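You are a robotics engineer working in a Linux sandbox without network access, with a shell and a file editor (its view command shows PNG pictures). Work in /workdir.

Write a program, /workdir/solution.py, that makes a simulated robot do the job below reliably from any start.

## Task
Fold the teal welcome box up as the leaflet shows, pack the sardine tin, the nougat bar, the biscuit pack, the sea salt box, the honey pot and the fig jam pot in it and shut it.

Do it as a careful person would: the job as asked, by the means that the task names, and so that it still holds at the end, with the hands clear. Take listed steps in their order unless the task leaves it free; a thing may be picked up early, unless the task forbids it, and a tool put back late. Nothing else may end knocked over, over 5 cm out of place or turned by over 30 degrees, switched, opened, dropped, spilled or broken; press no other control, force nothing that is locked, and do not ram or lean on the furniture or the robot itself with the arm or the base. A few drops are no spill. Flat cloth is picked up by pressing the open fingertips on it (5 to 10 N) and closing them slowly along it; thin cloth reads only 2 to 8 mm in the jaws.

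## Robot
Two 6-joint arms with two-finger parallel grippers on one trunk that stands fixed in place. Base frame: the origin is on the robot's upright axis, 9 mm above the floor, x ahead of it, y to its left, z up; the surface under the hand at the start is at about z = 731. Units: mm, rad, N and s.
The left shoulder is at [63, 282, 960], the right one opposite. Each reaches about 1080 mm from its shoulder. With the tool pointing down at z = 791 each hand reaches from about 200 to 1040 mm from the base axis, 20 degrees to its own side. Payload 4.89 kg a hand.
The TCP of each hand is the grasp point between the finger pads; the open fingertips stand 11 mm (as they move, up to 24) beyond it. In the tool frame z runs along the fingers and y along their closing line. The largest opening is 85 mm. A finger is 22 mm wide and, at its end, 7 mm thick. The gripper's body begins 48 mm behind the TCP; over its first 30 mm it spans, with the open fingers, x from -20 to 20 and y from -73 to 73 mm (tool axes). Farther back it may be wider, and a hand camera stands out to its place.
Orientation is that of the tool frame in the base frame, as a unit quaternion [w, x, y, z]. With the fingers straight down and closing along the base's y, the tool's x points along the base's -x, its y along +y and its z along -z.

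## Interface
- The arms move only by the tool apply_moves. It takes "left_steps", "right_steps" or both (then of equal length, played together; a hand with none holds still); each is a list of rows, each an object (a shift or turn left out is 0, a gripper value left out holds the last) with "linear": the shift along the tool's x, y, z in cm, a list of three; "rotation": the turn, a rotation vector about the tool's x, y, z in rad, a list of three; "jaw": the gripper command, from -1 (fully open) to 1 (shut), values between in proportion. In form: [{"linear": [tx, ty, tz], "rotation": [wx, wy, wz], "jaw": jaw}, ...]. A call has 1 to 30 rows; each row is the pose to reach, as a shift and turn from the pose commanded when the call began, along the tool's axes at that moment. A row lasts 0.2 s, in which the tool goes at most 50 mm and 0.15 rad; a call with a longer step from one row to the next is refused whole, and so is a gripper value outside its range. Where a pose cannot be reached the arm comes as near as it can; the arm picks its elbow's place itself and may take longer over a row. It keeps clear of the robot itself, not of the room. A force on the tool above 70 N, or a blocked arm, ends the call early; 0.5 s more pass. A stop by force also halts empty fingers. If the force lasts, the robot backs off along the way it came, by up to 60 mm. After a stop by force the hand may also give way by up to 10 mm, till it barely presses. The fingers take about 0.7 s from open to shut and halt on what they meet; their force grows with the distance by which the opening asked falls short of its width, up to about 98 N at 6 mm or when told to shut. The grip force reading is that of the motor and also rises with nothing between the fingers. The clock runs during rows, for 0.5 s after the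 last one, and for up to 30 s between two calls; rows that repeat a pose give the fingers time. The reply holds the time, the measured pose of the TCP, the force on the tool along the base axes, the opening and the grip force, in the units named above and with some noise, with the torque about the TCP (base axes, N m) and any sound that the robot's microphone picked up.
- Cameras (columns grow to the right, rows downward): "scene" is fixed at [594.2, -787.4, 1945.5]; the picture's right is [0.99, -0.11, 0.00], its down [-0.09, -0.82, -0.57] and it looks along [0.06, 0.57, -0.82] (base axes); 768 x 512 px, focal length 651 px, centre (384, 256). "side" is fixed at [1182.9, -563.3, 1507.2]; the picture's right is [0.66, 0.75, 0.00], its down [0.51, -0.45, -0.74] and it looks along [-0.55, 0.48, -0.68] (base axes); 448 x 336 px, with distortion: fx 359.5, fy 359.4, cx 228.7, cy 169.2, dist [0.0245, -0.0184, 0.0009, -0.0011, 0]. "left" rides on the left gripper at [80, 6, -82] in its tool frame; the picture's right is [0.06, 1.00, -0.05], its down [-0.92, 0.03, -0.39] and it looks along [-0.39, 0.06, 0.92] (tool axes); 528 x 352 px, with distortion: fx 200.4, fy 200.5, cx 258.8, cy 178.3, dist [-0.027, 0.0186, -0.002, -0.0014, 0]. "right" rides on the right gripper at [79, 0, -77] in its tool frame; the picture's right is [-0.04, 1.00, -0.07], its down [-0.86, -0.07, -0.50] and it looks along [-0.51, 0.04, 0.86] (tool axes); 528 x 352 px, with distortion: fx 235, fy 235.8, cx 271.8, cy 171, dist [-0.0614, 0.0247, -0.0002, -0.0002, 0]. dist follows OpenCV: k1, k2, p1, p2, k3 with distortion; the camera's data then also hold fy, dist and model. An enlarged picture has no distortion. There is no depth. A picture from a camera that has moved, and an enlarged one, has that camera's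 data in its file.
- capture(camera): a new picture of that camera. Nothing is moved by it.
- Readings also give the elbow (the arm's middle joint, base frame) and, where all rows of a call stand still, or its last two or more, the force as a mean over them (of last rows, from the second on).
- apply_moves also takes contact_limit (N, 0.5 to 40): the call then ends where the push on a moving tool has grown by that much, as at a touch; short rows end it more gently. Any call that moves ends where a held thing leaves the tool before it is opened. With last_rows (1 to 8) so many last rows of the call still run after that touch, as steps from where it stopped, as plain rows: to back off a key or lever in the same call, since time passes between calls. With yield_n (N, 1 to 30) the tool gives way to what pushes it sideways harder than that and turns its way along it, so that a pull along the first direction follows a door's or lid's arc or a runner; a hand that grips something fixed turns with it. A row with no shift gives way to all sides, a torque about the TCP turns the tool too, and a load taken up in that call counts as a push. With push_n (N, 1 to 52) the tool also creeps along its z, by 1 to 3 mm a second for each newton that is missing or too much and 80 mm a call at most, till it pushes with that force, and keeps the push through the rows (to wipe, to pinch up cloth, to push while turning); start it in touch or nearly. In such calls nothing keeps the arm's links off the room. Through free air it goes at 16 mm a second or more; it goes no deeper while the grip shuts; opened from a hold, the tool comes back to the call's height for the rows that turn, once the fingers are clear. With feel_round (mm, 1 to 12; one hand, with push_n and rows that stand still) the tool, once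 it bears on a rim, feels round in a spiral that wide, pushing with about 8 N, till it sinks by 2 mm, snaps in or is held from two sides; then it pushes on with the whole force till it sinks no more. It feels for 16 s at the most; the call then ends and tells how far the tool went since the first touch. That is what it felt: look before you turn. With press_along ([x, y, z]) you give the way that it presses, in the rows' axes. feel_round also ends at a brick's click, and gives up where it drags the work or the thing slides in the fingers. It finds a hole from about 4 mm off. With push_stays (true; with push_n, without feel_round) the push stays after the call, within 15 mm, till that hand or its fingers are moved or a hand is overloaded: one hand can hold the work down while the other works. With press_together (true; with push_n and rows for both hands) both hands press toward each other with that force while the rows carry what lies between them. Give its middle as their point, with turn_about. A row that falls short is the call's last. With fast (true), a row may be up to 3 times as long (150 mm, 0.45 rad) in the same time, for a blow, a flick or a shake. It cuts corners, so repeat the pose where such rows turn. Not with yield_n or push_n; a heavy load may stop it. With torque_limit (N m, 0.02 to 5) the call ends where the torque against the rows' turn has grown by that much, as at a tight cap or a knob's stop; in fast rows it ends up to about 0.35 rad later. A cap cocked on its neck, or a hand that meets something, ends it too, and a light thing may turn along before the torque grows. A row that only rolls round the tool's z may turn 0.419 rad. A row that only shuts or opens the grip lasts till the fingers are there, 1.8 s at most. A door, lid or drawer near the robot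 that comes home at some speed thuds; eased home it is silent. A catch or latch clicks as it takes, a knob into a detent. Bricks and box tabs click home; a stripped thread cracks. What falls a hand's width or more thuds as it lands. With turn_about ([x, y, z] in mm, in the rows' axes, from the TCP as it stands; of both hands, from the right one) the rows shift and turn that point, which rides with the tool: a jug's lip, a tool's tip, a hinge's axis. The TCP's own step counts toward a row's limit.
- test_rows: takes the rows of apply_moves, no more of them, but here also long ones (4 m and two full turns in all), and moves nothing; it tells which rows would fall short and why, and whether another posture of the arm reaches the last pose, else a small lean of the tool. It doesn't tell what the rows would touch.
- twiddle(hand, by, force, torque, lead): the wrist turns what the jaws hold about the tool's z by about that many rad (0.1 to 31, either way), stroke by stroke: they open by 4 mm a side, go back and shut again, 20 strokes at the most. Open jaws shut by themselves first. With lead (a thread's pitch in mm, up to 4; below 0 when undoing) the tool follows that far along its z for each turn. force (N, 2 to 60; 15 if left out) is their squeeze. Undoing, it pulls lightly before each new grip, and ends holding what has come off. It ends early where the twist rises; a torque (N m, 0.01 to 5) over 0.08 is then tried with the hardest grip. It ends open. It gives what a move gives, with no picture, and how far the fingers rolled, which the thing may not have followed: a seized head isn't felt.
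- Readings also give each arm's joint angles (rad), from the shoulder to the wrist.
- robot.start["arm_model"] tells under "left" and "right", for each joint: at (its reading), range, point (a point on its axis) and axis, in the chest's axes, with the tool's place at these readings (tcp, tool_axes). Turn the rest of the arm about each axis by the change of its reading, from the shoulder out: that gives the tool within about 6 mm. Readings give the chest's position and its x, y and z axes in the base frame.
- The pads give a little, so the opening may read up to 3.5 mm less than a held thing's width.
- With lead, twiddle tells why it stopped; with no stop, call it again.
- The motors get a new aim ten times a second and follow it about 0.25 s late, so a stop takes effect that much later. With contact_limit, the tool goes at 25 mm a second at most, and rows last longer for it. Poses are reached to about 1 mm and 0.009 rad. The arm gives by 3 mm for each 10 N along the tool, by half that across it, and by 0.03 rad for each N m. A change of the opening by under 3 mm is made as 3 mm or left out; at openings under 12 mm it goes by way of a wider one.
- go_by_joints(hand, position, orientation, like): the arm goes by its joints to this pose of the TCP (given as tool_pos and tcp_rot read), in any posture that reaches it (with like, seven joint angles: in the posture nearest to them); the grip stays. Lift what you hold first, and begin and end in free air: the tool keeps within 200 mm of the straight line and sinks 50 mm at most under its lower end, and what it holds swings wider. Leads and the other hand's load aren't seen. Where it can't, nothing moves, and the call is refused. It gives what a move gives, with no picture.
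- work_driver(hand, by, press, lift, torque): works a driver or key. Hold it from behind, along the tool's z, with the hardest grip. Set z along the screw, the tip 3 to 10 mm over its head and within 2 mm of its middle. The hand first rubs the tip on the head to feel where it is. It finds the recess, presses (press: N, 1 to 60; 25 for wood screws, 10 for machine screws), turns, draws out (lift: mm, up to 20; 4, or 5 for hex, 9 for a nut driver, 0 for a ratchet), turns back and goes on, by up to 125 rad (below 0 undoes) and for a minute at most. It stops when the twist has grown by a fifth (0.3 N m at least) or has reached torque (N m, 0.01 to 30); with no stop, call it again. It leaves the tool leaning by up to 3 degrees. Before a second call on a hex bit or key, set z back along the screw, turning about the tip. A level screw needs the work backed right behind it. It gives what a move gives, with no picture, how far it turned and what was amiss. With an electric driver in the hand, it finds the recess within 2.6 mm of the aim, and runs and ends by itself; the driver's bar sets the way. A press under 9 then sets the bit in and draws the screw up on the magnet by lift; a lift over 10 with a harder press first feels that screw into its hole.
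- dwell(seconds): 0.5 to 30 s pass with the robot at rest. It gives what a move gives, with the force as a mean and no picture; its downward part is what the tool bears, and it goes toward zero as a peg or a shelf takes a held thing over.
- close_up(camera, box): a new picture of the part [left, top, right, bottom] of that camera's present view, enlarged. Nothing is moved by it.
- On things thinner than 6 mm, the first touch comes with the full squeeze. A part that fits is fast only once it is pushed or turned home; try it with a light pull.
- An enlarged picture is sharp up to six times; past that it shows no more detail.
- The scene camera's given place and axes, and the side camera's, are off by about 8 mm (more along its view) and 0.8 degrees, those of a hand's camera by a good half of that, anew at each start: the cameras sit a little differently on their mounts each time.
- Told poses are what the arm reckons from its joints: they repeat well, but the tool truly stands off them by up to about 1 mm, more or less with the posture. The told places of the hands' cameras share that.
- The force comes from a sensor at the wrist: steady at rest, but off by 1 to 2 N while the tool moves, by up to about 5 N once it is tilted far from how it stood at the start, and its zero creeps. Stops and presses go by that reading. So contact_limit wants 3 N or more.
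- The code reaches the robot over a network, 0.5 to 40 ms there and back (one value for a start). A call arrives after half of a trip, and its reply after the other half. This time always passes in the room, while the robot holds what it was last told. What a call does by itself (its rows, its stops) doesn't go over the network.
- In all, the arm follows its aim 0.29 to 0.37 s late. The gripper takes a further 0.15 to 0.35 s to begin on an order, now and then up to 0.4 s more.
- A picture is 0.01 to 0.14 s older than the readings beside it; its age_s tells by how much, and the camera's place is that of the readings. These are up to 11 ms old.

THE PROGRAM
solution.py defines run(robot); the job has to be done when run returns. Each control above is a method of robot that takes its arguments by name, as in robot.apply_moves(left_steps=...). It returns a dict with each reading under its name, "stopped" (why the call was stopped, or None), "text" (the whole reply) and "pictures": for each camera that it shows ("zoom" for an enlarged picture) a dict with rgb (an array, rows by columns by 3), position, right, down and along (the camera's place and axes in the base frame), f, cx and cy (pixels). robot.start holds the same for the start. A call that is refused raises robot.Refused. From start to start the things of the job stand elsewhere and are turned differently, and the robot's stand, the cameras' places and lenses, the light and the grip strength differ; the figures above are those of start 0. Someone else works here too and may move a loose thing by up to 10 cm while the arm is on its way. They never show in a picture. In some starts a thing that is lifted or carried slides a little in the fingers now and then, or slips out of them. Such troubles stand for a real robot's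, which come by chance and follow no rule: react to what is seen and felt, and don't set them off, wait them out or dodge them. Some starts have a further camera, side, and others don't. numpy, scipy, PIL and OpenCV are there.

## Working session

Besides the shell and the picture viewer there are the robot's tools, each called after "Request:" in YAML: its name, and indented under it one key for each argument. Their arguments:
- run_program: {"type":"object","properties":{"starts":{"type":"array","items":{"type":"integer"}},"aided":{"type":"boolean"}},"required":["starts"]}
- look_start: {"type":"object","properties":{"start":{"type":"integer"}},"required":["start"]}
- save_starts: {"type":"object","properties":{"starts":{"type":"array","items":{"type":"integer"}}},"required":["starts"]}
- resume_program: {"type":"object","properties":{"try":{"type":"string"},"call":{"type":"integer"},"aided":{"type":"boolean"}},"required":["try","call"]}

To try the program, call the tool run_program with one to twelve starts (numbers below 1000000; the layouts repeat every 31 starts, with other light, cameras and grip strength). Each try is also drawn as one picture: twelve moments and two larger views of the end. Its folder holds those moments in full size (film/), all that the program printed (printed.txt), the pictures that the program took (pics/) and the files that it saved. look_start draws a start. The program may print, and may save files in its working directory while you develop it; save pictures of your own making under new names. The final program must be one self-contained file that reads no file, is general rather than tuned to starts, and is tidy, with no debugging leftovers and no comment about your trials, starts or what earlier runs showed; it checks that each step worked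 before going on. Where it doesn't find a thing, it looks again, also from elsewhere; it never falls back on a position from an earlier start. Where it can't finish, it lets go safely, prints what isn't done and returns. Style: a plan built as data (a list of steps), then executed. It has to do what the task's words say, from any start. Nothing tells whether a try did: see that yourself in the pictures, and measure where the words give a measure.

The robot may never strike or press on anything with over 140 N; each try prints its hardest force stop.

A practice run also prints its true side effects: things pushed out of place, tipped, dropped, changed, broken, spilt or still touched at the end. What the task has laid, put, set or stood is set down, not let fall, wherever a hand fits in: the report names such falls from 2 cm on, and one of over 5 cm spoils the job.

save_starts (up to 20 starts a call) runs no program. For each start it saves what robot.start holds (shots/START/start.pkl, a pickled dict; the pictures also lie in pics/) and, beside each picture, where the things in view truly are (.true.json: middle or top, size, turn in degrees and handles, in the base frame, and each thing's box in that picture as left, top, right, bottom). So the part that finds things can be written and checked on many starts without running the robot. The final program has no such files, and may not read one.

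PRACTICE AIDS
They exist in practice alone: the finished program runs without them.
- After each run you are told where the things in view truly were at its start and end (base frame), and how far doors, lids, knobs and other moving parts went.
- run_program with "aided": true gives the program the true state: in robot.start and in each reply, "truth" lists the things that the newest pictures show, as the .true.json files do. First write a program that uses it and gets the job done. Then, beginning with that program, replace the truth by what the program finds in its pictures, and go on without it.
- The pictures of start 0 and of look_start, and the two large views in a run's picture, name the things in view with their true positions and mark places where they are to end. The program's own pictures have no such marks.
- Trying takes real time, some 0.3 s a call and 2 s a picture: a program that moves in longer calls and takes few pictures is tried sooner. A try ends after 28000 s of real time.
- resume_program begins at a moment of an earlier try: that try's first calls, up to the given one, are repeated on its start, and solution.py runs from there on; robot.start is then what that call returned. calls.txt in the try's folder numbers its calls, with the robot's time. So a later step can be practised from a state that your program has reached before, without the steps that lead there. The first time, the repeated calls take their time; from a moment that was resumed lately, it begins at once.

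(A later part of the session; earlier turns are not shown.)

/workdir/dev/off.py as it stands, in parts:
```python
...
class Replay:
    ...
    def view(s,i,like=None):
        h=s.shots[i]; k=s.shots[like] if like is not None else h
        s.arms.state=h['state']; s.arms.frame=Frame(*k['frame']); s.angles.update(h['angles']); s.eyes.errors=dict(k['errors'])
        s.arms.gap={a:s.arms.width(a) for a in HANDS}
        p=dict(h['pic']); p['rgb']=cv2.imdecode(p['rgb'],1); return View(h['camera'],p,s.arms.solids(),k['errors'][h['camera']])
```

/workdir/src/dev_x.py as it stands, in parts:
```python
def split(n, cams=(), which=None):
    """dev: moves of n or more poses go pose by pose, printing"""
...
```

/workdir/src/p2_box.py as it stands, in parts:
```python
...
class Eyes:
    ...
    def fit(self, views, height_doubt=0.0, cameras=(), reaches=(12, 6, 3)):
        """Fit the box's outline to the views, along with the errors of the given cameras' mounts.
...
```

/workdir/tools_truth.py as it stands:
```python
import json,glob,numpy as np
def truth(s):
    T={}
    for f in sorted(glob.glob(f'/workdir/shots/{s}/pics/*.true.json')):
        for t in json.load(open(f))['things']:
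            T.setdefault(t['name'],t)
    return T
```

```bash
cd /workdir && cat src/p4_survey.py src/p5_carry.py
```

```text
# ---------------------------------------------------------------------------------- the table

MAP_MIDDLE, MAP_SPAN = vec(810, 0), vec(450, 900)


class Job:
    """The robot and all that it knows about the work."""

    def __init__(self, robot):
        self.arms = Arms(robot)
        self.angles = dict.fromkeys(PANELS, 0.0)
        self.eyes = Eyes(self.arms, self.angles)
        self.views, self.things = [], {}
        self.table_points = self.table_outline = self.work_place = self.carrier = None
        self.fixtures = np.zeros((2 * MAP_SPAN).astype(int), np.float32)

    def look(self, camera):
        view = self.eyes.look(camera)
        view.colours = colour_maps(view, self.table_points)
        tray = view.project(self.arms.frame.to_base(np.vstack([raised(PANELS["floor"][2], z) for z in (0, WALL)])))
        cv2.fillConvexPoly(view.colours["ground"], cv2.convexHull(np.clip(tray, -2000, 2000).astype(np.int32)), 1)
        return view

    def relief(self, without=None):
        others = [thing for name, thing in self.things.items() if name != without]
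        return Relief(self.fixtures, self.arms.frame, self.angles, others)


class Relief:
    """A map of heights over the table, one cell to the millimetre."""

    def __init__(self, fixtures, frame, angles=None, things=()):
        self.corner = vec(*(MAP_MIDDLE - MAP_SPAN), frame.origin[2])
        self.grown = {0: fixtures.copy()}
        for name, (rot, shift) in (panel_poses(frame, angles) if angles else {}).items():
            self.add(raised(filled(PANELS[name][2]), CARD) @ rot.T + shift)
            self.add(raised(rim_points(PANELS[name][2], 1)[0], 0) @ rot.T + shift)
        for thing in things:
            self.add(thing.frame.to_base(raised(filled(thing.outline()), thing.size[2])))

    def cells(self, points):
        cells = np.clip(np.rint(points[..., :2] - self.corner[:2]), 0, 2 * MAP_SPAN - 1).astype(int)
        return cells[..., 0], cells[..., 1]

    def add(self, points):
        np.maximum.at(self.grown[0], self.cells(points), points[:, 2] - self.corner[2])

    def depth(self, points, margin):
        """How far the deepest of the points lies under what stands within the margin of it."""
        if margin not in self.grown:
            disc = cv2.getStructuringElement(cv2.MORPH_ELLIPSE, (2 * margin + 1,) * 2)
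            self.grown[margin] = cv2.dilate(self.grown[0], disc)
        return np.max(self.grown[margin][self.cells(points)] - points[..., 2], -1) + self.corner[2]


def filled(outline):
    spans = [np.arange(low, high, 0.8) for low, high in zip(outline.min(0), outline.max(0))]
    points = np.stack(np.meshgrid(*spans), -1).reshape(-1, 2)
    return points[outside(points, outline) <= 0]


def hand_at(frame, pose):
    """The hand's points in the base frame at a pose in this frame."""
    return hand_points(round(pose[2])) @ (frame.rot @ pose[1]).T + frame.to_base(pose[0])


def find_blank(job):
    """Find the flat box and, from several views of it and a touch, how the cameras really sit."""
    arms, eyes = job.arms, job.eyes
    cameras = tuple(eyes.errors)
    eyes.errors = dict.fromkeys(cameras, np.zeros(6))
    arms.rest(*HANDS)
    job.views = [eyes.look(camera) for camera in cameras]
    eyes.search(job.views, 320, 60)
    if np.divide(*eyes.fit(job.views, 10, cameras, (16, 10, 6, 3))).max() < 0.6:
        raise Trouble("the flat box is not found")
    for hand, y in (("left", -10), ("right", 150)):
        for tip, rot in (((60, y, 130), tool(0, 18)), ((50, y - 40, 110), tool(85, 0, -20)),
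                         ((50, y + 40, 110), tool(-85, 0, 20))):
            arms.hover(hand, tip, rot, 0)
            job.views.append(eyes.look(hand))
        if hand == "right":
            rot = arms.within_reach(hand, (vec(0, 60, 50), tool(), 0))[1]
            arms.travel(hand, (vec(0, 60, 50), rot, 0))
            arms.frame = arms.frame.moved(0, 0, z=arms.lower(hand, (vec(0, 60, CARD - 40), rot, 0), 6) - 40)
            arms.touch(hand, (0, 60), rot)
            tip, rot = arms.pose(hand)
            arms.frame = arms.frame.moved(0, 0, z=(tip + SHUT_TIP @ rot.T)[:, 2].min() - CARD)
        arms.rest(hand)
    eyes.errors = dict.fromkeys(cameras, np.zeros(6))
    shares = np.divide(*eyes.fit(job.views, 0.1, cameras))
    if min(*shares[3:], shares[:2].max()) < 0.8:
        raise Trouble("the views of the box do not agree")


def on_map(view, image, points):
    return np.where(view.hidden(points), np.nan, sample(image, view.project(points)))


def table_outline(views, grid, middle):
    """The rectangle around the middle along whose sides the table's colour ends in all views."""
    slopes = []
    for view in views:
        strange = on_map(view, np.where(cv2.dilate(view.teal, np.ones((7, 7))) > 0.3, np.nan, view.colours["strange"]), grid)
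        slopes.append(np.stack(np.gradient(strange), -1).reshape(-1, 2))
    slope, cells = np.nansum(slopes, 0) / np.maximum(np.isfinite(slopes).sum(0), 2), (grid - middle).reshape(-1, 3)[:, :2]

    def edge(angle, nearest):
        way = vec(*cos_sin(angle))
        steps = np.bincount(np.clip(cells @ way / 6, 0, 199).astype(int), slope @ way, 200)
        steps = np.convolve(steps, (0.5, 1, 0.5), "same") * (np.arange(200) > nearest / 6)
        return steps.max(), steps.argmax() * 6 + 3

    yaw = max(range(130, 231), key=lambda yaw: edge(yaw, 100)[0] + edge(yaw - 90, 200)[0] + edge(yaw + 180, 150)[0])
    near, left = edge(yaw, 100)[1], edge(yaw - 90, 260)[1]
    far, right = edge(yaw + 180, 540 - near)[1], edge(yaw + 90, 1000 - left)[1]
    return Frame(middle, yaw).to_base(raised(rectangle(-far, near, -left, right), 0))[:, :2]


def map_table(job):
    """Find the table's outline and all that stands on it."""
    frame, views = job.arms.frame, job.views
    around, outward = rim_points(rectangle(-SIDE_EDGE, 60, FRONT_EDGE, FLAP_EDGE), 10)
    job.table_points = frame.to_base(raised(around + 25 * outward, 0))
    for view in views:
        view.colours = colour_maps(view, job.table_points)
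    grid = grid_around(vec(*MAP_MIDDLE, frame.origin[2]), *MAP_SPAN)[1::2, 1::2]
    job.table_outline = table_outline(views, grid, frame.origin)
    for name in reversed(THINGS):
        find_thing(job, name, views[:3])
    standing = outside(grid, job.table_outline) < -8
    job.table_points = grid[standing & (mean_of_seen([on_map(view, view.colours["table"], grid) for view in views]) > 0.5)][::7]
    for _, _, outline in PANELS.values():
        standing &= outside(frame.from_base(grid), outline) > 6
    for thing in job.things.values():
        standing &= outside(grid, thing.footprint()[:, :2]) > 15
    heights = np.zeros(standing.shape, np.float32)
    for z in range(0, 200, 25):
        standing[standing] = mean_of_seen([on_map(view, view.colours["wood"], grid[standing] + z * Z) for view in views]) < 0.25
        standing = cv2.morphologyEx(standing.astype(np.uint8), cv2.MORPH_OPEN, np.ones((6, 6))) > 0
        heights[standing] = z + 25
    job.fixtures = np.kron(heights, np.ones((6, 6), np.float32))


def look_at(job, point, distance=260):
    """Bring the nearer hand's camera over a point in the base frame; the other hand makes way."""
    arms = job.arms
    hand = min(HANDS, key=lambda hand: np.linalg.norm(arms.shoulder[hand] - point))
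    facing, point = heading(arms.shoulder[hand] - point) - arms.frame.yaw, arms.frame.from_base(point)
    relief = job.relief()
    for farther, lean in product((0, 40, 80, 120), range(0, 51, 5)):
        rot = turn(Z, facing) @ tool(0, lean)
        pose = point + rot @ (vec(-80, 0, 91) + (distance + farther) * vec(0.26, 0, -0.966)), rot, 85
        if arms.lack(hand, pose) < -5 and relief.depth(hand_at(arms.frame, pose), 15) < -15:
            fly(job, hand, pose, relief)
            return job.look(hand)
    raise Trouble("no camera can be brought over it")


def fly(job, hand, pose, relief, below=0.0, **options):
    """Travel to the pose, just high enough for the hand and for what hangs this far below the fingertips."""
    arms = job.arms
    if np.linalg.norm(arms.pose(OTHER[hand])[0] - arms.rest_pose(OTHER[hand])[0]) > 20:
        arms.rest(OTHER[hand])
    line = arms.frame.to_base(np.linspace(arms.pose(hand)[0], pose[0], 60) * (1, 1, 0))
    height = min(1.06 * relief.depth(line, 50), 175) + below + 16
    arms.travel(hand, pose, height, **options)


def unclaimed(job, name, grid):
    """How likely each cell is as a thing's place: on the table, and where no other thing stands."""
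    free = np.where(outside(grid, job.table_outline) < 20, 1, 0.5)
    for other in job.things.values():
        if other.name != name:
            free *= np.linalg.norm((grid - other.frame.origin)[..., :2], axis=-1) > 25
    return free


def find_near(job, name, point):
    """Look closely for a thing around a point; returns the view if it is there."""
    view = look_at(job, point + 20 * Z)
    grid = grid_around(point, 180, 180)
    thing, sureness = locate([view], THINGS[name], grid, unclaimed(job, name, grid))
    if sureness > 0.35 or sureness > 0.12 and np.linalg.norm(thing.frame.origin - point) < 10:
        job.things[name] = thing
        return view


def find_thing(job, name, views=None):
    """Look for a thing all over the table: from afar, then closely wherever it may be."""
    frame = job.arms.frame
    if not views:
        job.arms.rest(*HANDS)
        views = [job.look(camera) for camera in job.eyes.errors]
    grid = grid_around(vec(*MAP_MIDDLE, frame.origin[2]), *MAP_SPAN)
    thing, sureness = locate(views, THINGS[name], grid, unclaimed(job, name, grid))
    if sureness > 0.45:
        job.things[name] = thing
        return
    places = frame.to_base([(x, y, 0) for y in (-300, 0, 250, 480) for x in (60, -150)])
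    if not any(find_near(job, name, point) for point in [*([thing.frame.origin] if sureness else []), *places]):
        raise Trouble(f"the {name} is not found")

# ---------------------------------------------------------------------------------- carrying things

# How the jaws may be skewed and tilted against a thing's faces, to get past its neighbours or to reach it.
SQUARE, ASKEW = [(0, 0)], list(product((0, 12, -12, 24, -24), (0, 6, -6, 12, -12)))


@dataclass(frozen=True)
class Grip:
    """How a hand holds a thing: leaning about the closing line, with the fingers this far down its sides."""
    hand: str
    lean: float
    depth: float
    lengthwise: bool

    def width(self, thing):
        return thing.size[0 if self.lengthwise else 1]

    def span(self, thing, rot):
        """How wide the thing is between jaws that are turned this way."""
        square = np.hypot(*rot[:2, 1]) if thing.lid else abs(rot[:2, 1]).max()
        return self.width(thing) + 0.6 * np.degrees(np.arccos(min(square, 1)))

    def spins(self, thing):
        square = thing.size[0] < 1.1 * thing.size[1]
        return np.arange(0, 360, 15 if thing.lid else 90 if square else 180) + 90 * self.lengthwise

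    def pose(self, thing, spin, play, side_lean=0.0):
        """The hand's pose in the thing's frame, open by `play` more than the thing is wide."""
        back = self.depth / 2 * np.tan(np.radians(self.lean))
        tip = turn(Z, spin) @ vec(-back, 0, thing.size[2] - self.depth)
        return tip, turn(Z, spin) @ turn(X, side_lean) @ tool(0, self.lean), min(self.width(thing) + play, 85)


def grips(thing):
    """All grips worth trying with what speaks against each, the best first."""
    deepest = min(0.6 * thing.size[2], 20)
    depths = [deepest] + [depth for depth in (15, 11.5, 9) if depth < deepest - 1]
    ways = (False, True) if 1.1 * thing.size[1] < thing.size[0] < 73 else (False,)
    ranked = [(abs(lean) / 10 + (lean < 0) / 2 + (deepest - depth) / 3 + lengthwise, Grip(hand, lean, depth, lengthwise))
              for hand, lean, depth, lengthwise in product(HANDS, range(-54, 55, 6), depths, ways)]
    return sorted(ranked, key=lambda pair: pair[0])


def lifted(pose, height, gap=None):
    return pose[0] + height * Z, pose[1], gap


def fits(arms, hand, frame, pose, relief, margin, lift):
    return (arms.lack(hand, lifted(pose, lift, pose[2]), frame) < 0
            and relief.depth(hand_at(frame, pose), margin) < -1.5)


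def way_to_take(arms, thing, grip, relief, slants):
    """The best pose in which to take the thing with this grip, as (cost, pose), or None."""
    def ways(skew, side_lean, play, margin):
        for spin in grip.spins(thing):
            pose = grip.pose(thing, spin + skew, play + 0.6 * abs(skew) + 0.2 * abs(side_lean), side_lean)
            if fits(arms, grip.hand, thing.frame, pose, relief, margin, 20):
                yield abs(wrap(thing.frame.yaw + spin - home)) / 120, pose

    toward = arms.shoulder[grip.hand] - thing.frame.origin
    home = heading(toward)
    if np.hypot(*toward[:2]) > 990 + 5 * abs(grip.lean):
        return None
    tries = [(abs(skew) / 3 + abs(side_lean) + 1.5 * (room[0] < 20), skew, side_lean, room)
             for (skew, side_lean), room in product(slants, ((24, 6), (14, 3))) if not (skew and thing.lid)]
    for cost, skew, side_lean, room in sorted(tries):
        best = min(ways(skew, side_lean, *room), key=lambda way: way[0], default=None)
        if best:
            return cost + best[0], best[1]


def plan_move(arms, thing, relief, places, margin, slants):
    """The best (grip, pose to take, place, pose to put) that brings the thing to one of the places."""
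    best, least = None, np.inf
    for cost, grip in grips(thing):
        if cost >= least:
            break
        take = way_to_take(arms, thing, grip, relief, slants)
        if not take or cost + take[0] >= least:
            continue
        for (place_cost, place), spin, tilt in product(places, grip.spins(thing), (0, 6, -6)):
            home = heading(arms.shoulder[grip.hand] - place.origin)
            total = cost + take[0] + place_cost + abs(tilt) / 10 + abs(wrap(place.yaw + spin - home)) / 120
            if total < least:
                pose = grip.pose(thing, spin, 5, tilt)
                pose = lifted(pose, grip.width(thing) / 2 * abs(cos_sin(tilt)[1]), pose[2])
                if fits(arms, grip.hand, place, pose, relief, margin, 55):
                    best, least = (grip, take[1], place, pose), total
    return best


def take(job, name, plan_for):
    """Pick a thing up as plan_for(thing) says, looking again just before; returns the plan."""
    arms = job.arms
    for _ in range(4):
        view = find_near(job, name, job.things[name].frame.origin)
        if not view:
            find_thing(job, name)
            continue
        thing = job.things[name]
        plan = plan_for(thing)
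        if not plan:
            return None
        grip, (tip, rot, gap) = plan[:2]

        def pose_at(thing):
            return arms.frame.from_base(thing.frame.to_base(tip)), arms.frame.rot.T @ thing.frame.rot @ rot, gap

        fly(job, grip.hand, arms.within_reach(grip.hand, lifted(pose_at(thing), 55, gap)), job.relief())
        thing, share = fit_thing([view, job.look(grip.hand)], thing)
        if share < 0.6:
            continue
        if thing.lid:
            thing.frame.yaw = job.things[name].frame.yaw
        job.things[name], pose = thing, pose_at(thing)
        arms.move(grip.hand, lifted(pose, 20))
        if arms.lower(grip.hand, pose, 8) < 4 and squeeze(arms, grip.hand, pose, grip.span(thing, rot), thing.carton):
            thing.size[:2] *= np.clip(arms.width(grip.hand) / grip.width(thing), 0.95, 1.03)
            job.carrier = grip.hand
            return plan
        arms.move(grip.hand, (*arms.pose(grip.hand), gap), wait=3)
        arms.move(grip.hand, arms.within_reach(grip.hand, lifted(pose, 55)))
    raise Trouble(f"the {name} could not be gripped")


def squeeze(arms, hand, pose, width, frail):
    """Close the jaws in fine steps till they lift a thing of this width or somewhat less; a frail one only just."""
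    def close_to(gap):
        # The jaws make no move under 3 mm, so each step sets out from a wider opening.
        arms.move(hand, lifted(pose, 0, gap + 5), wait=1)
        arms.move(hand, lifted(pose, 0, gap), wait=2)

    def holds(gap):
        if not frail:
            close_to(gap - 1.8)
            return arms.grip(hand) > 8
        # Pushed against the table, a thing that is held well does not slide in the fingers.
        free = arms.force(hand)
        arms.move(hand, lifted(pose, -3), wait=1)
        return (arms.force(hand) - free)[2] > (1.7 if arms.grip(hand) > 1 else 3) or arms.grip(hand) > 5

    touched = False
    for gap in np.arange(width + 3, 0.6 * width, -0.45 if frail else -0.9):
        close_to(gap)
        touched |= arms.grip(hand) > 0.4
        if touched and holds(gap):
            arms.move(hand, lifted(pose, 14), step=9, wait=1, carrying=True)
            if arms.grip(hand) > 0.5:
                return True
            arms.move(hand, lifted(pose, 14, gap + 5), wait=2)
    return False


def release(job, lift):
    arms, hand, job.carrier = job.arms, job.carrier, None
    pose = arms.pose(hand)
    arms.move(hand, lifted(pose, 0, arms.width(hand) + 5), wait=3)
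    arms.move(hand, lifted(pose, lift), step=20)


def put(job, name, grip, place, pose):
    """Carry the held thing to a place and set it down; in the box, the place follows the box."""
    arms, hand, thing = job.arms, grip.hand, job.things[name]
    foot, yaw = arms.frame.from_base(place.origin), place.yaw - arms.frame.yaw
    tip, rot = arms.frame.from_base(place.to_base(pose[0])), arms.frame.rot.T @ place.rot @ pose[1]
    fly(job, hand, (tip + 55 * Z, rot, None), job.relief(name), thing.size[2] - grip.depth, step=30, carrying=True)
    if foot[2] > 1:
        job.eyes.track_box(hand)
    # A thing that has slid along the fingers meets a neighbour on its way down: try a little to either side.
    for nudge in (0, 5, -5, 10, -10):
        pose = tip + nudge * unit(rot[:, 0] * (1, 1, 0)), rot, None
        arms.move(hand, lifted(pose, 55), step=20, carrying=True)
        short = arms.lower(hand, lifted(pose, -2), 4, carrying=True)
        if short < 12:
            break
    release(job, 55 - short)
    thing.frame = Frame(arms.frame.to_base(foot + (short >= 12) * short * Z), arms.frame.yaw + yaw)
    if short >= 12:
        raise Trouble(f"the {name} rests on something else")


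def slots(frame, thing, sizes):
    """Where in the box a thing may go, clear of the flap and the wings, as (cost, frame)."""
    length, width = thing.size[:2]
    behind = 78 - sizes["nougat bar"][1]
    pot = max(sizes["honey pot"][1], sizes["fig jam pot"][1])
    front = np.clip(behind - pot - 9 - sizes["sardine tin"][1], -62, -55)
    middle = (front + sizes["sardine tin"][1] + behind) / 2
    places = {"sardine tin": [(length / 2 - 83, front + width / 2)],
              "nougat bar": [(-24, 78 - width / 2)],
              "biscuit pack": [(82 - length / 2, width / 2 - 54)],
              "sea salt box": [(55, 38), (55, 54)],
              "honey pot": [(-55, middle)],
              "fig jam pot": [(3, middle), (-3, middle)]}[thing.name]
    return [(rank / 2, frame.moved(x, y, z=CARD)) for rank, (x, y) in enumerate(places)]


def spare_places(arms, thing, table, relief, wanted):
    """Nearby free places on the table, as (cost, frame), at which wanted(thing) holds."""
    spots = grid_around(thing.frame.origin, 330, 330)[::5, ::5].reshape(-1, 3)
    spots[:, 2] = arms.frame.origin[2]
    margin = int(thing.size[1] / 2 + 14)
    spots = spots[(outside(spots, table) < -50) & (relief.depth(spots[:, None], margin) < 1)]
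    places = []
    for spot in sorted(spots, key=lambda spot: np.linalg.norm(spot - thing.frame.origin)):
        toward = min((shoulder - spot for shoulder in arms.shoulder.values()), key=np.linalg.norm)
        if np.hypot(*toward[:2]) > 950 or any(np.linalg.norm(spot - place.origin) < 35 for _, place in places):
            continue
        for yaw in (0, 45, -45, 90):
            there = replace(thing, frame=Frame(spot, heading(toward) + yaw))
            if relief.depth(there.rim(), 12) < 1 and wanted(there):
                places.append((np.linalg.norm(spot - thing.frame.origin) / 100, there.frame))
                break
        if len(places) == 6:
            break
    return places


def handy(arms, thing, relief):
    """Whether the nearer hand can take the thing squarely, with about the lean that packing needs."""
    hand = min(HANDS, key=lambda hand: np.linalg.norm(arms.shoulder[hand] - thing.frame.origin))
    grip = Grip(hand, 15, 0.5 * thing.size[2], False)
    return any(fits(arms, hand, thing.frame, grip.pose(thing, spin, 24), relief, 6, 30) for spin in grip.spins(thing))


def move_aside(job, name, wanted):
    """Move a thing to a free place at which wanted(thing) holds; if it cannot be taken, move a neighbour away."""
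    spot = job.things[name].frame.origin

    def distance(thing):
        return np.linalg.norm(thing.frame.origin - spot)

    def crowds(thing):
        loose = outside(job.arms.frame.from_base(thing.frame.origin), PANELS["floor"][2]) > 0
        return thing.name != name and loose and distance(thing) < 125

    def plan_for(thing):
        relief = job.relief(thing.name)
        places = spare_places(job.arms, thing, job.table_outline, relief, lambda there: not crowds(there) and wanted(there))
        return plan_move(job.arms, thing, relief, places, 4, ASKEW)

    for thing in [job.things[name], *sorted(filter(crowds, job.things.values()), key=distance)]:
        plan = take(job, thing.name, plan_for)
        if plan:
            return put(job, thing.name, plan[0], *plan[2:])
    raise Trouble(f"there is no way to move the {name}")


def lies_in_box(job, name):
    """Whether the thing is seen on the box's floor, clear of where the flap and the wings go."""
    frame, carried = job.arms.frame, job.things[name]
    seen = any(find_near(job, name, point) for point in (carried.frame.origin, frame.to_base(CARD * Z)))
    job.things[name].size = carried.size
    return seen and outside(frame.from_base(job.things[name].footprint()), rectangle(-90, 90, -68, 84)).max() < 0


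def pack(job, name):
    arms = job.arms

    def plan_for(thing):
        sizes = {other.name: other.size for other in job.things.values()}
        return plan_move(arms, thing, job.relief(name), slots(arms.frame, thing, sizes), 1, SQUARE)

    for _ in range(3):
        plan = take(job, name, plan_for)
        if plan:
            break
        relief = job.relief(name)
        move_aside(job, name, lambda thing: handy(arms, thing, relief))
    else:
        raise Trouble(f"there is no way to bring the {name} into the box")
    put(job, name, plan[0], *plan[2:])
    if not lies_in_box(job, name):
        raise Trouble(f"the {name} is not seen in its place in the box")


# ---------------------------------------------------------------------------------- making room

OPEN_BOX = {**dict.fromkeys(PANELS, 90.0), "floor": 0.0, "back wall": 25.0, "lid": 8.0, "flap": 58.0}
WORK_ZONES = [rectangle(-150, 150, -146, 143), rectangle(-97, 97, -196, 343), rectangle(-136, 136, 140, 290),
              rectangle(-60, 60, -228, 385), rectangle(-186, 186, -100, 100)]


def in_the_way(thing, start, goal):
    """Whether the thing lies where the blank is slid along or where the hands work on it."""
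    rim = thing.rim()
    on_the_way = [Frame(start.origin + share * (goal.origin - start.origin), start.yaw + share * (goal.yaw - start.yaw))
                  for share in (0.35, 0.7)]
    return any(outside(frame.from_base(rim), zone).min() < 0 for frame, zone in
               [(start, rectangle(100, 186, -90, 0)), *product(on_the_way, WORK_ZONES[:3]), *product([goal], WORK_ZONES)])


def farthest_poses():
    """The poses that stretch the arms most; of each list of (hand, pose), one has to be reached."""
    poses = {"left": [pry_poses("left")["front"], (vec(0, -45, 80), tool(), 20), (vec(0, -167, 65), tool(0, 0, -30), 47),
                      (vec(-140, -115, 85), tool(0, 21), 0), (vec(-55, 60, 75), tool(0, 24), 45),
                      (vec(-137, 40, 205), wing_tool(-1, 21), 0), (vec(-135, 150, 210), wing_tool(-1, 21), 0),
                      (vec(0, -167, 110), tool(-90), 26), (vec(0, -55, 105), tool(-90), 0)],
             "right": [pry_poses("right")["lid"], (vec(0, 360, 70), turn(X, -35) @ tool(-90), 26),
                       (vec(-140, 115, 85), tool(0, 21), 0), (vec(-45, -36, 75), tool(0, 24), 50),
                       (vec(0, 320, 25), tool(0, 0, 52), 0), (vec(0, 290, 130), tool(0, 0, 51), 85)]}
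    return [[(hand, pry_poses(hand)["far side"]) for hand in HANDS],
            *([(hand, pose)] for hand in HANDS for pose in poses[hand])]


def room_to_edge(job, frame):
    """How far the box's floor lies inside the table's outline."""
    return -outside(frame.to_base(raised(PANELS["floor"][2], 0)), job.table_outline).max()


def work_place(job):
    """The nearest place for the blank at which both hands reach all of their work."""
    arms, start = job.arms, job.arms.frame
    fixtures = Relief(job.fixtures, start)
    blank = raised(np.vstack([rim_points(outline, 15)[0] for _, _, outline in PANELS.values()]), 2)
    needs = farthest_poses()
    shifts = sorted((np.hypot(x, y) + 2.5 * abs(yaw), x, y, yaw) for x, y, yaw in
                    product(range(0, 121, 10), range(-100, 101, 10), range(-28, 29, 4)))
    best, least = None, np.inf
    for cost, *shift in shifts:
        if cost >= least:
            break
        goal = start.moved(*shift)
        reached = []
        for ways in needs:
            lack, pose = min(((arms.lack(hand, pose, goal), pose) for hand, pose in ways), key=lambda way: way[0])
            if lack > -6:
                break
            reached.append(hand_at(goal, pose))
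        else:
            cost += 40 * sum(in_the_way(thing, start, goal) for thing in job.things.values())
            cost += 200 * sum(fixtures.depth(points, 4) > 1 for points in [goal.to_base(blank), *reached])
            cost += 10 * max(0, 25 - room_to_edge(job, goal))
            if cost < least:
                best, least = goal, cost
    if not best:
        raise Trouble("the box lies out of reach")
    return best


def make_room(job):
    """Choose where to fold the box, and move aside what is in the way or could not be reached later."""
    arms, start = job.arms, job.arms.frame
    goal = job.work_place = work_place(job)
    for name in sorted(THINGS, key=lambda name: job.things[name].frame.origin[0]):
        for _ in range(4):
            thing = job.things[name]
            later = Relief(job.fixtures, goal, OPEN_BOX, [other for other in job.things.values() if other is not thing])
            reached = any(way_to_take(arms, thing, grip, later, ASKEW) for _, grip in grips(thing))
            if reached and not in_the_way(thing, start, goal):
                break
            move_aside(job, name, lambda there: handy(arms, there, later) and not in_the_way(
                replace(there, size=there.size + 16), start, goal))
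            arms.rest(*HANDS)
        else:
            raise Trouble(f"the {name} is still in the way")
```

```bash
cd /workdir && cat dev/off.py; for s in 62 69; do grep -n -B9 -A3 'held thing' runs/073_start$s/full.txt | tail -14 | cut -c1-260; done; cat runs/073_start69/printed.txt
```

```text
import sys,pickle,time,glob,numpy as np,cv2
sys.path[:0]=['/workdir','/workdir/dev']
from tools_truth import truth
from PIL import Image
np.set_printoptions(precision=1,suppress=True,linewidth=200)
for f in sorted(glob.glob('/workdir/src/p[0-9]*.py')): exec(compile(open(f).read(),f,'exec'))
class Fake:
    def __init__(s,n): s.start=pickle.load(open(f'/workdir/shots/{n}/start.pkl','rb'))
    def capture(s,camera): return s.start
def true_frame(T):
    b=T['teal welcome box']; return Frame(vec(*b['centre'][:2],b['foot_top_z'][0]),b['yaw'])
def save(ims,cols,f='/workdir/pics/a.png'):
    ims=[np.clip(i,0,255).astype(np.uint8) for i in ims]; h=max(i.shape[0] for i in ims); w=max(i.shape[1] for i in ims)
    M=np.zeros((h*-(-len(ims)//cols),w*cols,3),np.uint8)
    for n,i in enumerate(ims): M[n//cols*h:n//cols*h+i.shape[0],n%cols*w:n%cols*w+i.shape[1]]=i if i.ndim==3 else i[...,None]
    Image.fromarray(M).save(f)
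class Replay:
    def __init__(s,d):
        s.L=pickle.load(open(f'/workdir/runs/{d}/log.pkl','rb')); s.start=s.L['start']; s.shots=s.L['shots']
        if 'arm_model' not in s.start: s.start['arm_model']=Fake(0).start['arm_model']
        s.arms=Arms(s); s.angles=dict.fromkeys(PANELS,0.0); s.eyes=Eyes(s.arms,s.angles)
    def view(s,i,like=None):
        h=s.shots[i]; k=s.shots[like] if like is not None else h
        s.arms.state=h['state']; s.arms.frame=Frame(*k['frame']); s.angles.update(h['angles']); s.eyes.errors=dict(k['errors'])
        s.arms.gap={a:s.arms.width(a) for a in HANDS}
        p=dict(h['pic']); p['rgb']=cv2.imdecode(p['rgb'],1); return View(h['camera'],p,s.arms.solids(),k['errors'][h['camera']])
422-  c467 t859 r [ 45.2 418.6  23.9] e [-0.2 -0.4  1.1] F [0.1 1.  0.5] w45.1/0 WT81 BW22 lid9 flap58 FBE86 farW91 NBE84 nearW91
423-  c468 t861 r [ 45.2 418.5  23.2] e [-0.2 -0.5  0.3] F [0.  0.9 0.6] w40.3/0 WT81 BW22 lid9 flap58 FBE86 farW91 NBE84 nearW91
424-  c469 t862 r [ 45.2 418.5  23.7] e [-0.2 -0.5  0.9] F [-0.2  1.2  0.7] w43.2/0 WT81 BW22 lid9 flap58 FBE86 farW91 NBE84 nearW91
425-  c470 t864 r [ 45.2 418.5  23.1] e [-0.2 -0.5  0.3] F [-0.2  1.1  0.8] w39.7/6 WT81 BW22 lid9 flap58 FBE86 farW91 NBE84 nearW91
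426-  c471 t865 r [ 45.4 418.2  22.8] e [-0.  -0.8 -0.1] F [-0.3  1.   0.6] w44.0/0 WT81 BW22 lid9 flap58 FBE86 farW91 NBE84 nearW91
427-  c472 t867 r [ 45.6 418.2  23.1] e [ 0.2 -0.8  0.2] F [-0.4  1.1  0.4] w39.7/3 WT81 BW22 lid9 flap58 FBE86 farW91 NBE84 nearW91
428-  c473 t868 r [ 45.6 418.2  23.6] e [ 0.2 -0.8  0.8] F [-0.   0.8  0.8] w42.4/0 WT81 BW22 lid9 flap58 FBE86 farW91 NBE84 nearW91
429-  c474 t869 r [ 45.6 418.2  23.1] e [ 0.2 -0.8  0.3] F [-0.2  0.9  1. ] w39.7/23 WT81 BW22 lid9 flap58 FBE86 farW91 NBE84 nearW91
430-  c475 t871 r [ 45.5 418.7  36.9] e [ 0.1 -0.3  0.1] F [ 0.   0.6 -0.4] w39.7/23 WT81 BW22 lid9 flap58 FBE86 farW91 NBE84 nearW91
431:  c476 t873 r [ 46.5 419.4 138.9] e [ 43.5 398.4  58.1] F [-0.   1.   0.8] w36.8/0 WT81 BW22 lid9 flap58 FBE86 farW91 NBE84 nearW91 stopped in row 5 (right hand): the held thing left the tool; the commanded pose is now the measured one
432-  c477 t876 r [ 33.7 422.  180.1] e [ 0.3 -0.  -0.1] F [0.2 1.5 0.9] w85.1/0 WT81 BW22 lid9 flap58 FBE86 farW91 NBE84 nearW91
433-  c479 t879 r [ 44.7 410.5  77.9] e [ 0.2 -0.3  0.1] F [0.  1.2 0.7] w65.3/0 WT81 BW22 lid9 flap58 FBE86 farW91 NBE84 nearW91
434-  c481 t880 r [ 44.6 410.6  43.1] e [ 0.1 -0.3  0.3] F [-0.3  1.   1.4] w65.3/0 WT81 BW22 lid9 flap58 FBE86 farW91 NBE84 nearW91
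393-  c451 t828 r [ -5.2 448.9  17.1] e [-0.   0.1 -0.7] F [ 0.3 -0.8 -0.5] w43.1/0 WT81 BW22 lid10 flap58 FBE86 farW91 NBE85 nearW91
394-  c452 t829 r [ -5.2 448.9  17.8] e [ 0.1  0.2 -0.1] F [ 0.4 -0.8 -0.4] w47.1/0 WT81 BW22 lid10 flap58 FBE86 farW91 NBE85 nearW91
395-  c453 t830 r [ -5.3 448.9  17. ] e [-0.   0.1 -0.9] F [ 0.3 -0.8 -0.8] w41.9/0 WT81 BW22 lid10 flap58 FBE86 farW91 NBE85 nearW91
396-  c454 t832 r [ -5.2 448.8  17.6] e [ 0.   0.1 -0.2] F [ 0.3 -1.  -0.5] w45.9/0 WT81 BW22 lid10 flap58 FBE86 farW91 NBE85 nearW91
397-  c455 t833 r [ -5.3 448.9  16.9] e [-0.   0.1 -1. ] F [ 0.2 -0.6 -0.6] w41.2/0 WT81 BW22 lid10 flap58 FBE86 farW91 NBE85 nearW91
398-  c456 t834 r [ -5.2 448.8  17.5] e [ 0.   0.1 -0.4] F [ 0.4 -0.5 -0.9] w45.3/0 WT81 BW22 lid10 flap58 FBE86 farW91 NBE85 nearW91
399-  c457 t836 r [ -5.4 449.1  17.4] e [-0.1  0.3 -0.4] F [ 0.3 -0.5 -1.4] w40.3/0 WT81 BW22 lid10 flap58 FBE86 farW91 NBE85 nearW91
400-  c458 t837 r [ -5.2 448.9  17. ] e [-0.   0.1 -0.9] F [ 0.3 -0.2 -0.9] w43.1/0 WT81 BW22 lid10 flap58 FBE86 farW91 NBE85 nearW91
401-  c460 t840 r [ -5.4 448.7  17.9] e [-0.1 -0.   0.1] F [ 0.6 -0.2 -0.5] w40.3/41 WT81 BW22 lid10 flap58 FBE86 farW91 NBE85 nearW91
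402:  c461 t841 r [ -5.4 448.6  32.1] e [-0.2 -0.1  0.3] F [ 0.5 -0.1 -0.9] w48.4/0 WT81 BW22 lid10 flap58 FBE86 farW91 NBE85 nearW91 stopped in row 3 (right hand): the held thing left the tool; the commanded pose is now the measured one
403-  c462 t844 r [-16.4 449.4 180.5] e [0.2 0.6 0.3] F [-0.  -0.3 -0.9] w85.2/0 WT81 BW22 lid10 flap58 FBE86 farW91 NBE85 nearW91
404-  c464 t846 r [-16.2 444.8  73. ] e [-0.2 -1.2  0.1] F [ 0.7 -0.2 -0.4] w65.1/0 WT81 BW22 lid10 flap58 FBE86 farW91 NBE85 nearW91
405-  c466 t847 r [-16.2 447.1  37.8] e [-0.   0.8 -0.1] F [ 0.2 -0.7 -0.7] w65.1/0 WT81 BW22 lid10 flap58 FBE86 farW91 NBE85 nearW91
Trying again: the views of the box do not agree.
Trying again: the views of the box do not agree.
Trying again: it slipped out of the fingers.
The box is folded, packed and shut.
```

```bash
cd /workdir && cat > dev/t30.py <<'E'
exec(open('/workdir/dev/off.py').read())
from multiprocessing import Pool
def one(d):
    R=Replay(d); out=[]
    idx=[i for i,h in enumerate(R.shots) if h['tag'].startswith('find_blank')]
    last=idx[-1]
    for k in range(0,len(idx)-1,9):
        views=[R.view(i,last) for i in idx[k:k+9]]
        f,t=R.eyes.fit(views,0.1,tuple(R.eyes.errors))
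        out.append(' '.join('%.2f'%s for s in f/t))
    return d+' '+' | '.join(out)
with Pool(4) as p:
    for r in p.map(one,[a.split('/')[-1] for a in sys.argv[1:]]): print(r)
E
python3 dev/t30.py runs/073_* runs/071_* runs/068_*
```

```text
073_start58 1.00 1.00 1.00 0.90 0.97 0.96 0.90 0.96 0.98
073_start61 1.00 1.00 1.00 0.92 0.96 0.93 0.95 0.96 0.97
073_start62 1.00 1.00 1.00 0.90 0.97 0.89 0.94 0.93 0.93
073_start65 0.99 1.00 1.00 0.86 0.96 0.97 0.94 0.98 0.98
073_start66 0.96 1.00 1.00 0.91 0.96 0.88 0.94 0.95 0.96
073_start67 0.99 1.00 1.00 0.90 0.97 0.97 0.97 0.98 0.98
073_start68 1.00 1.00 0.79 0.85 0.95 0.93 0.88 0.92 0.91
073_start69 0.98 0.99 1.00 0.87 0.96 0.90 0.95 0.94 0.74 | 0.98 0.99 1.00 0.87 0.96 0.89 0.91 0.89 0.68 | 0.96 0.99 1.00 0.86 0.96 0.89 0.92 0.97 0.81
073_start73 0.99 1.00 0.98 0.89 0.95 0.93 0.96 0.92 0.94
073_start74 1.00 1.00 0.85 0.87 0.94 0.89 0.89 0.96 0.81
071_start58 1.00 1.00 1.00 0.90 0.96 0.96 0.87 0.96 0.98
071_start59 0.95 0.97 1.00 0.93 0.96 0.93 0.96 0.96 0.97
071_start61 1.00 1.00 1.00 0.93 0.91 0.90 0.94 0.95 0.93
071_start62 1.00 1.00 1.00 0.90 0.97 0.91 0.95 0.94 0.92
071_start63 1.00 0.99 1.00 0.92 0.97 0.89 0.96 0.97 0.96
071_start64 0.98 1.00 0.99 0.88 0.96 0.96 0.96 0.96 0.98
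071_start65 0.99 1.00 1.00 0.87 0.95 0.97 0.96 0.96 0.98
071_start70 1.00 1.00 0.98 0.92 0.97 0.97 0.96 0.94 0.98
071_start71 0.99 1.00 0.86 0.91 0.97 0.98 0.96 0.96 0.98
071_start72 1.00 1.00 0.94 0.88 0.93 0.93 0.92 0.97 0.98
071_start75 0.99 1.00 0.94 0.89 0.95 0.97 0.95 0.94 0.98
071_start81 0.99 1.00 0.99 0.89 0.97 0.98 0.95 0.98 0.98
068_start35 0.99 1.00 0.90 0.94 0.99 0.94 0.95 0.98 0.98
068_start37 1.00 0.98 0.99 0.93 0.98 0.92 0.97 0.98 0.97
068_start38 0.98 0.98 0.45 0.89 0.90 0.93 0.97 0.98 0.95
068_start46 0.99 1.00 1.00 0.91 0.96 0.92 0.95 0.98 0.96
068_start48 0.98 0.99 0.97 0.94 0.98 0.91 0.93 0.96 0.97
068_start49 0.97 1.00 0.98 0.89 0.94 0.91 0.96 0.96 0.96
068_start5 1.00 1.00 0.72 0.88 0.97 0.98 0.97 0.95 0.97
068_start51 0.98 1.00 0.76 0.90 0.97 0.97 0.95 0.98 0.98
068_start52 1.00 1.00 0.99 0.92 0.97 0.91 0.98 0.96 0.97
068_start54 0.99 1.00 1.00 0.84 0.95 0.96 0.97 0.97 0.95
068_start56 0.96 1.00 1.00 0.90 0.91 0.96 0.97 0.96 0.98
068_start57 0.97 0.97 0.99 0.86 0.94 0.88 0.88 0.96 0.91
```

```bash
cd /workdir && python3 dev/show.py 073_start69 find_blank 3 0:9 >/dev/null
```

```text
(no output)
```

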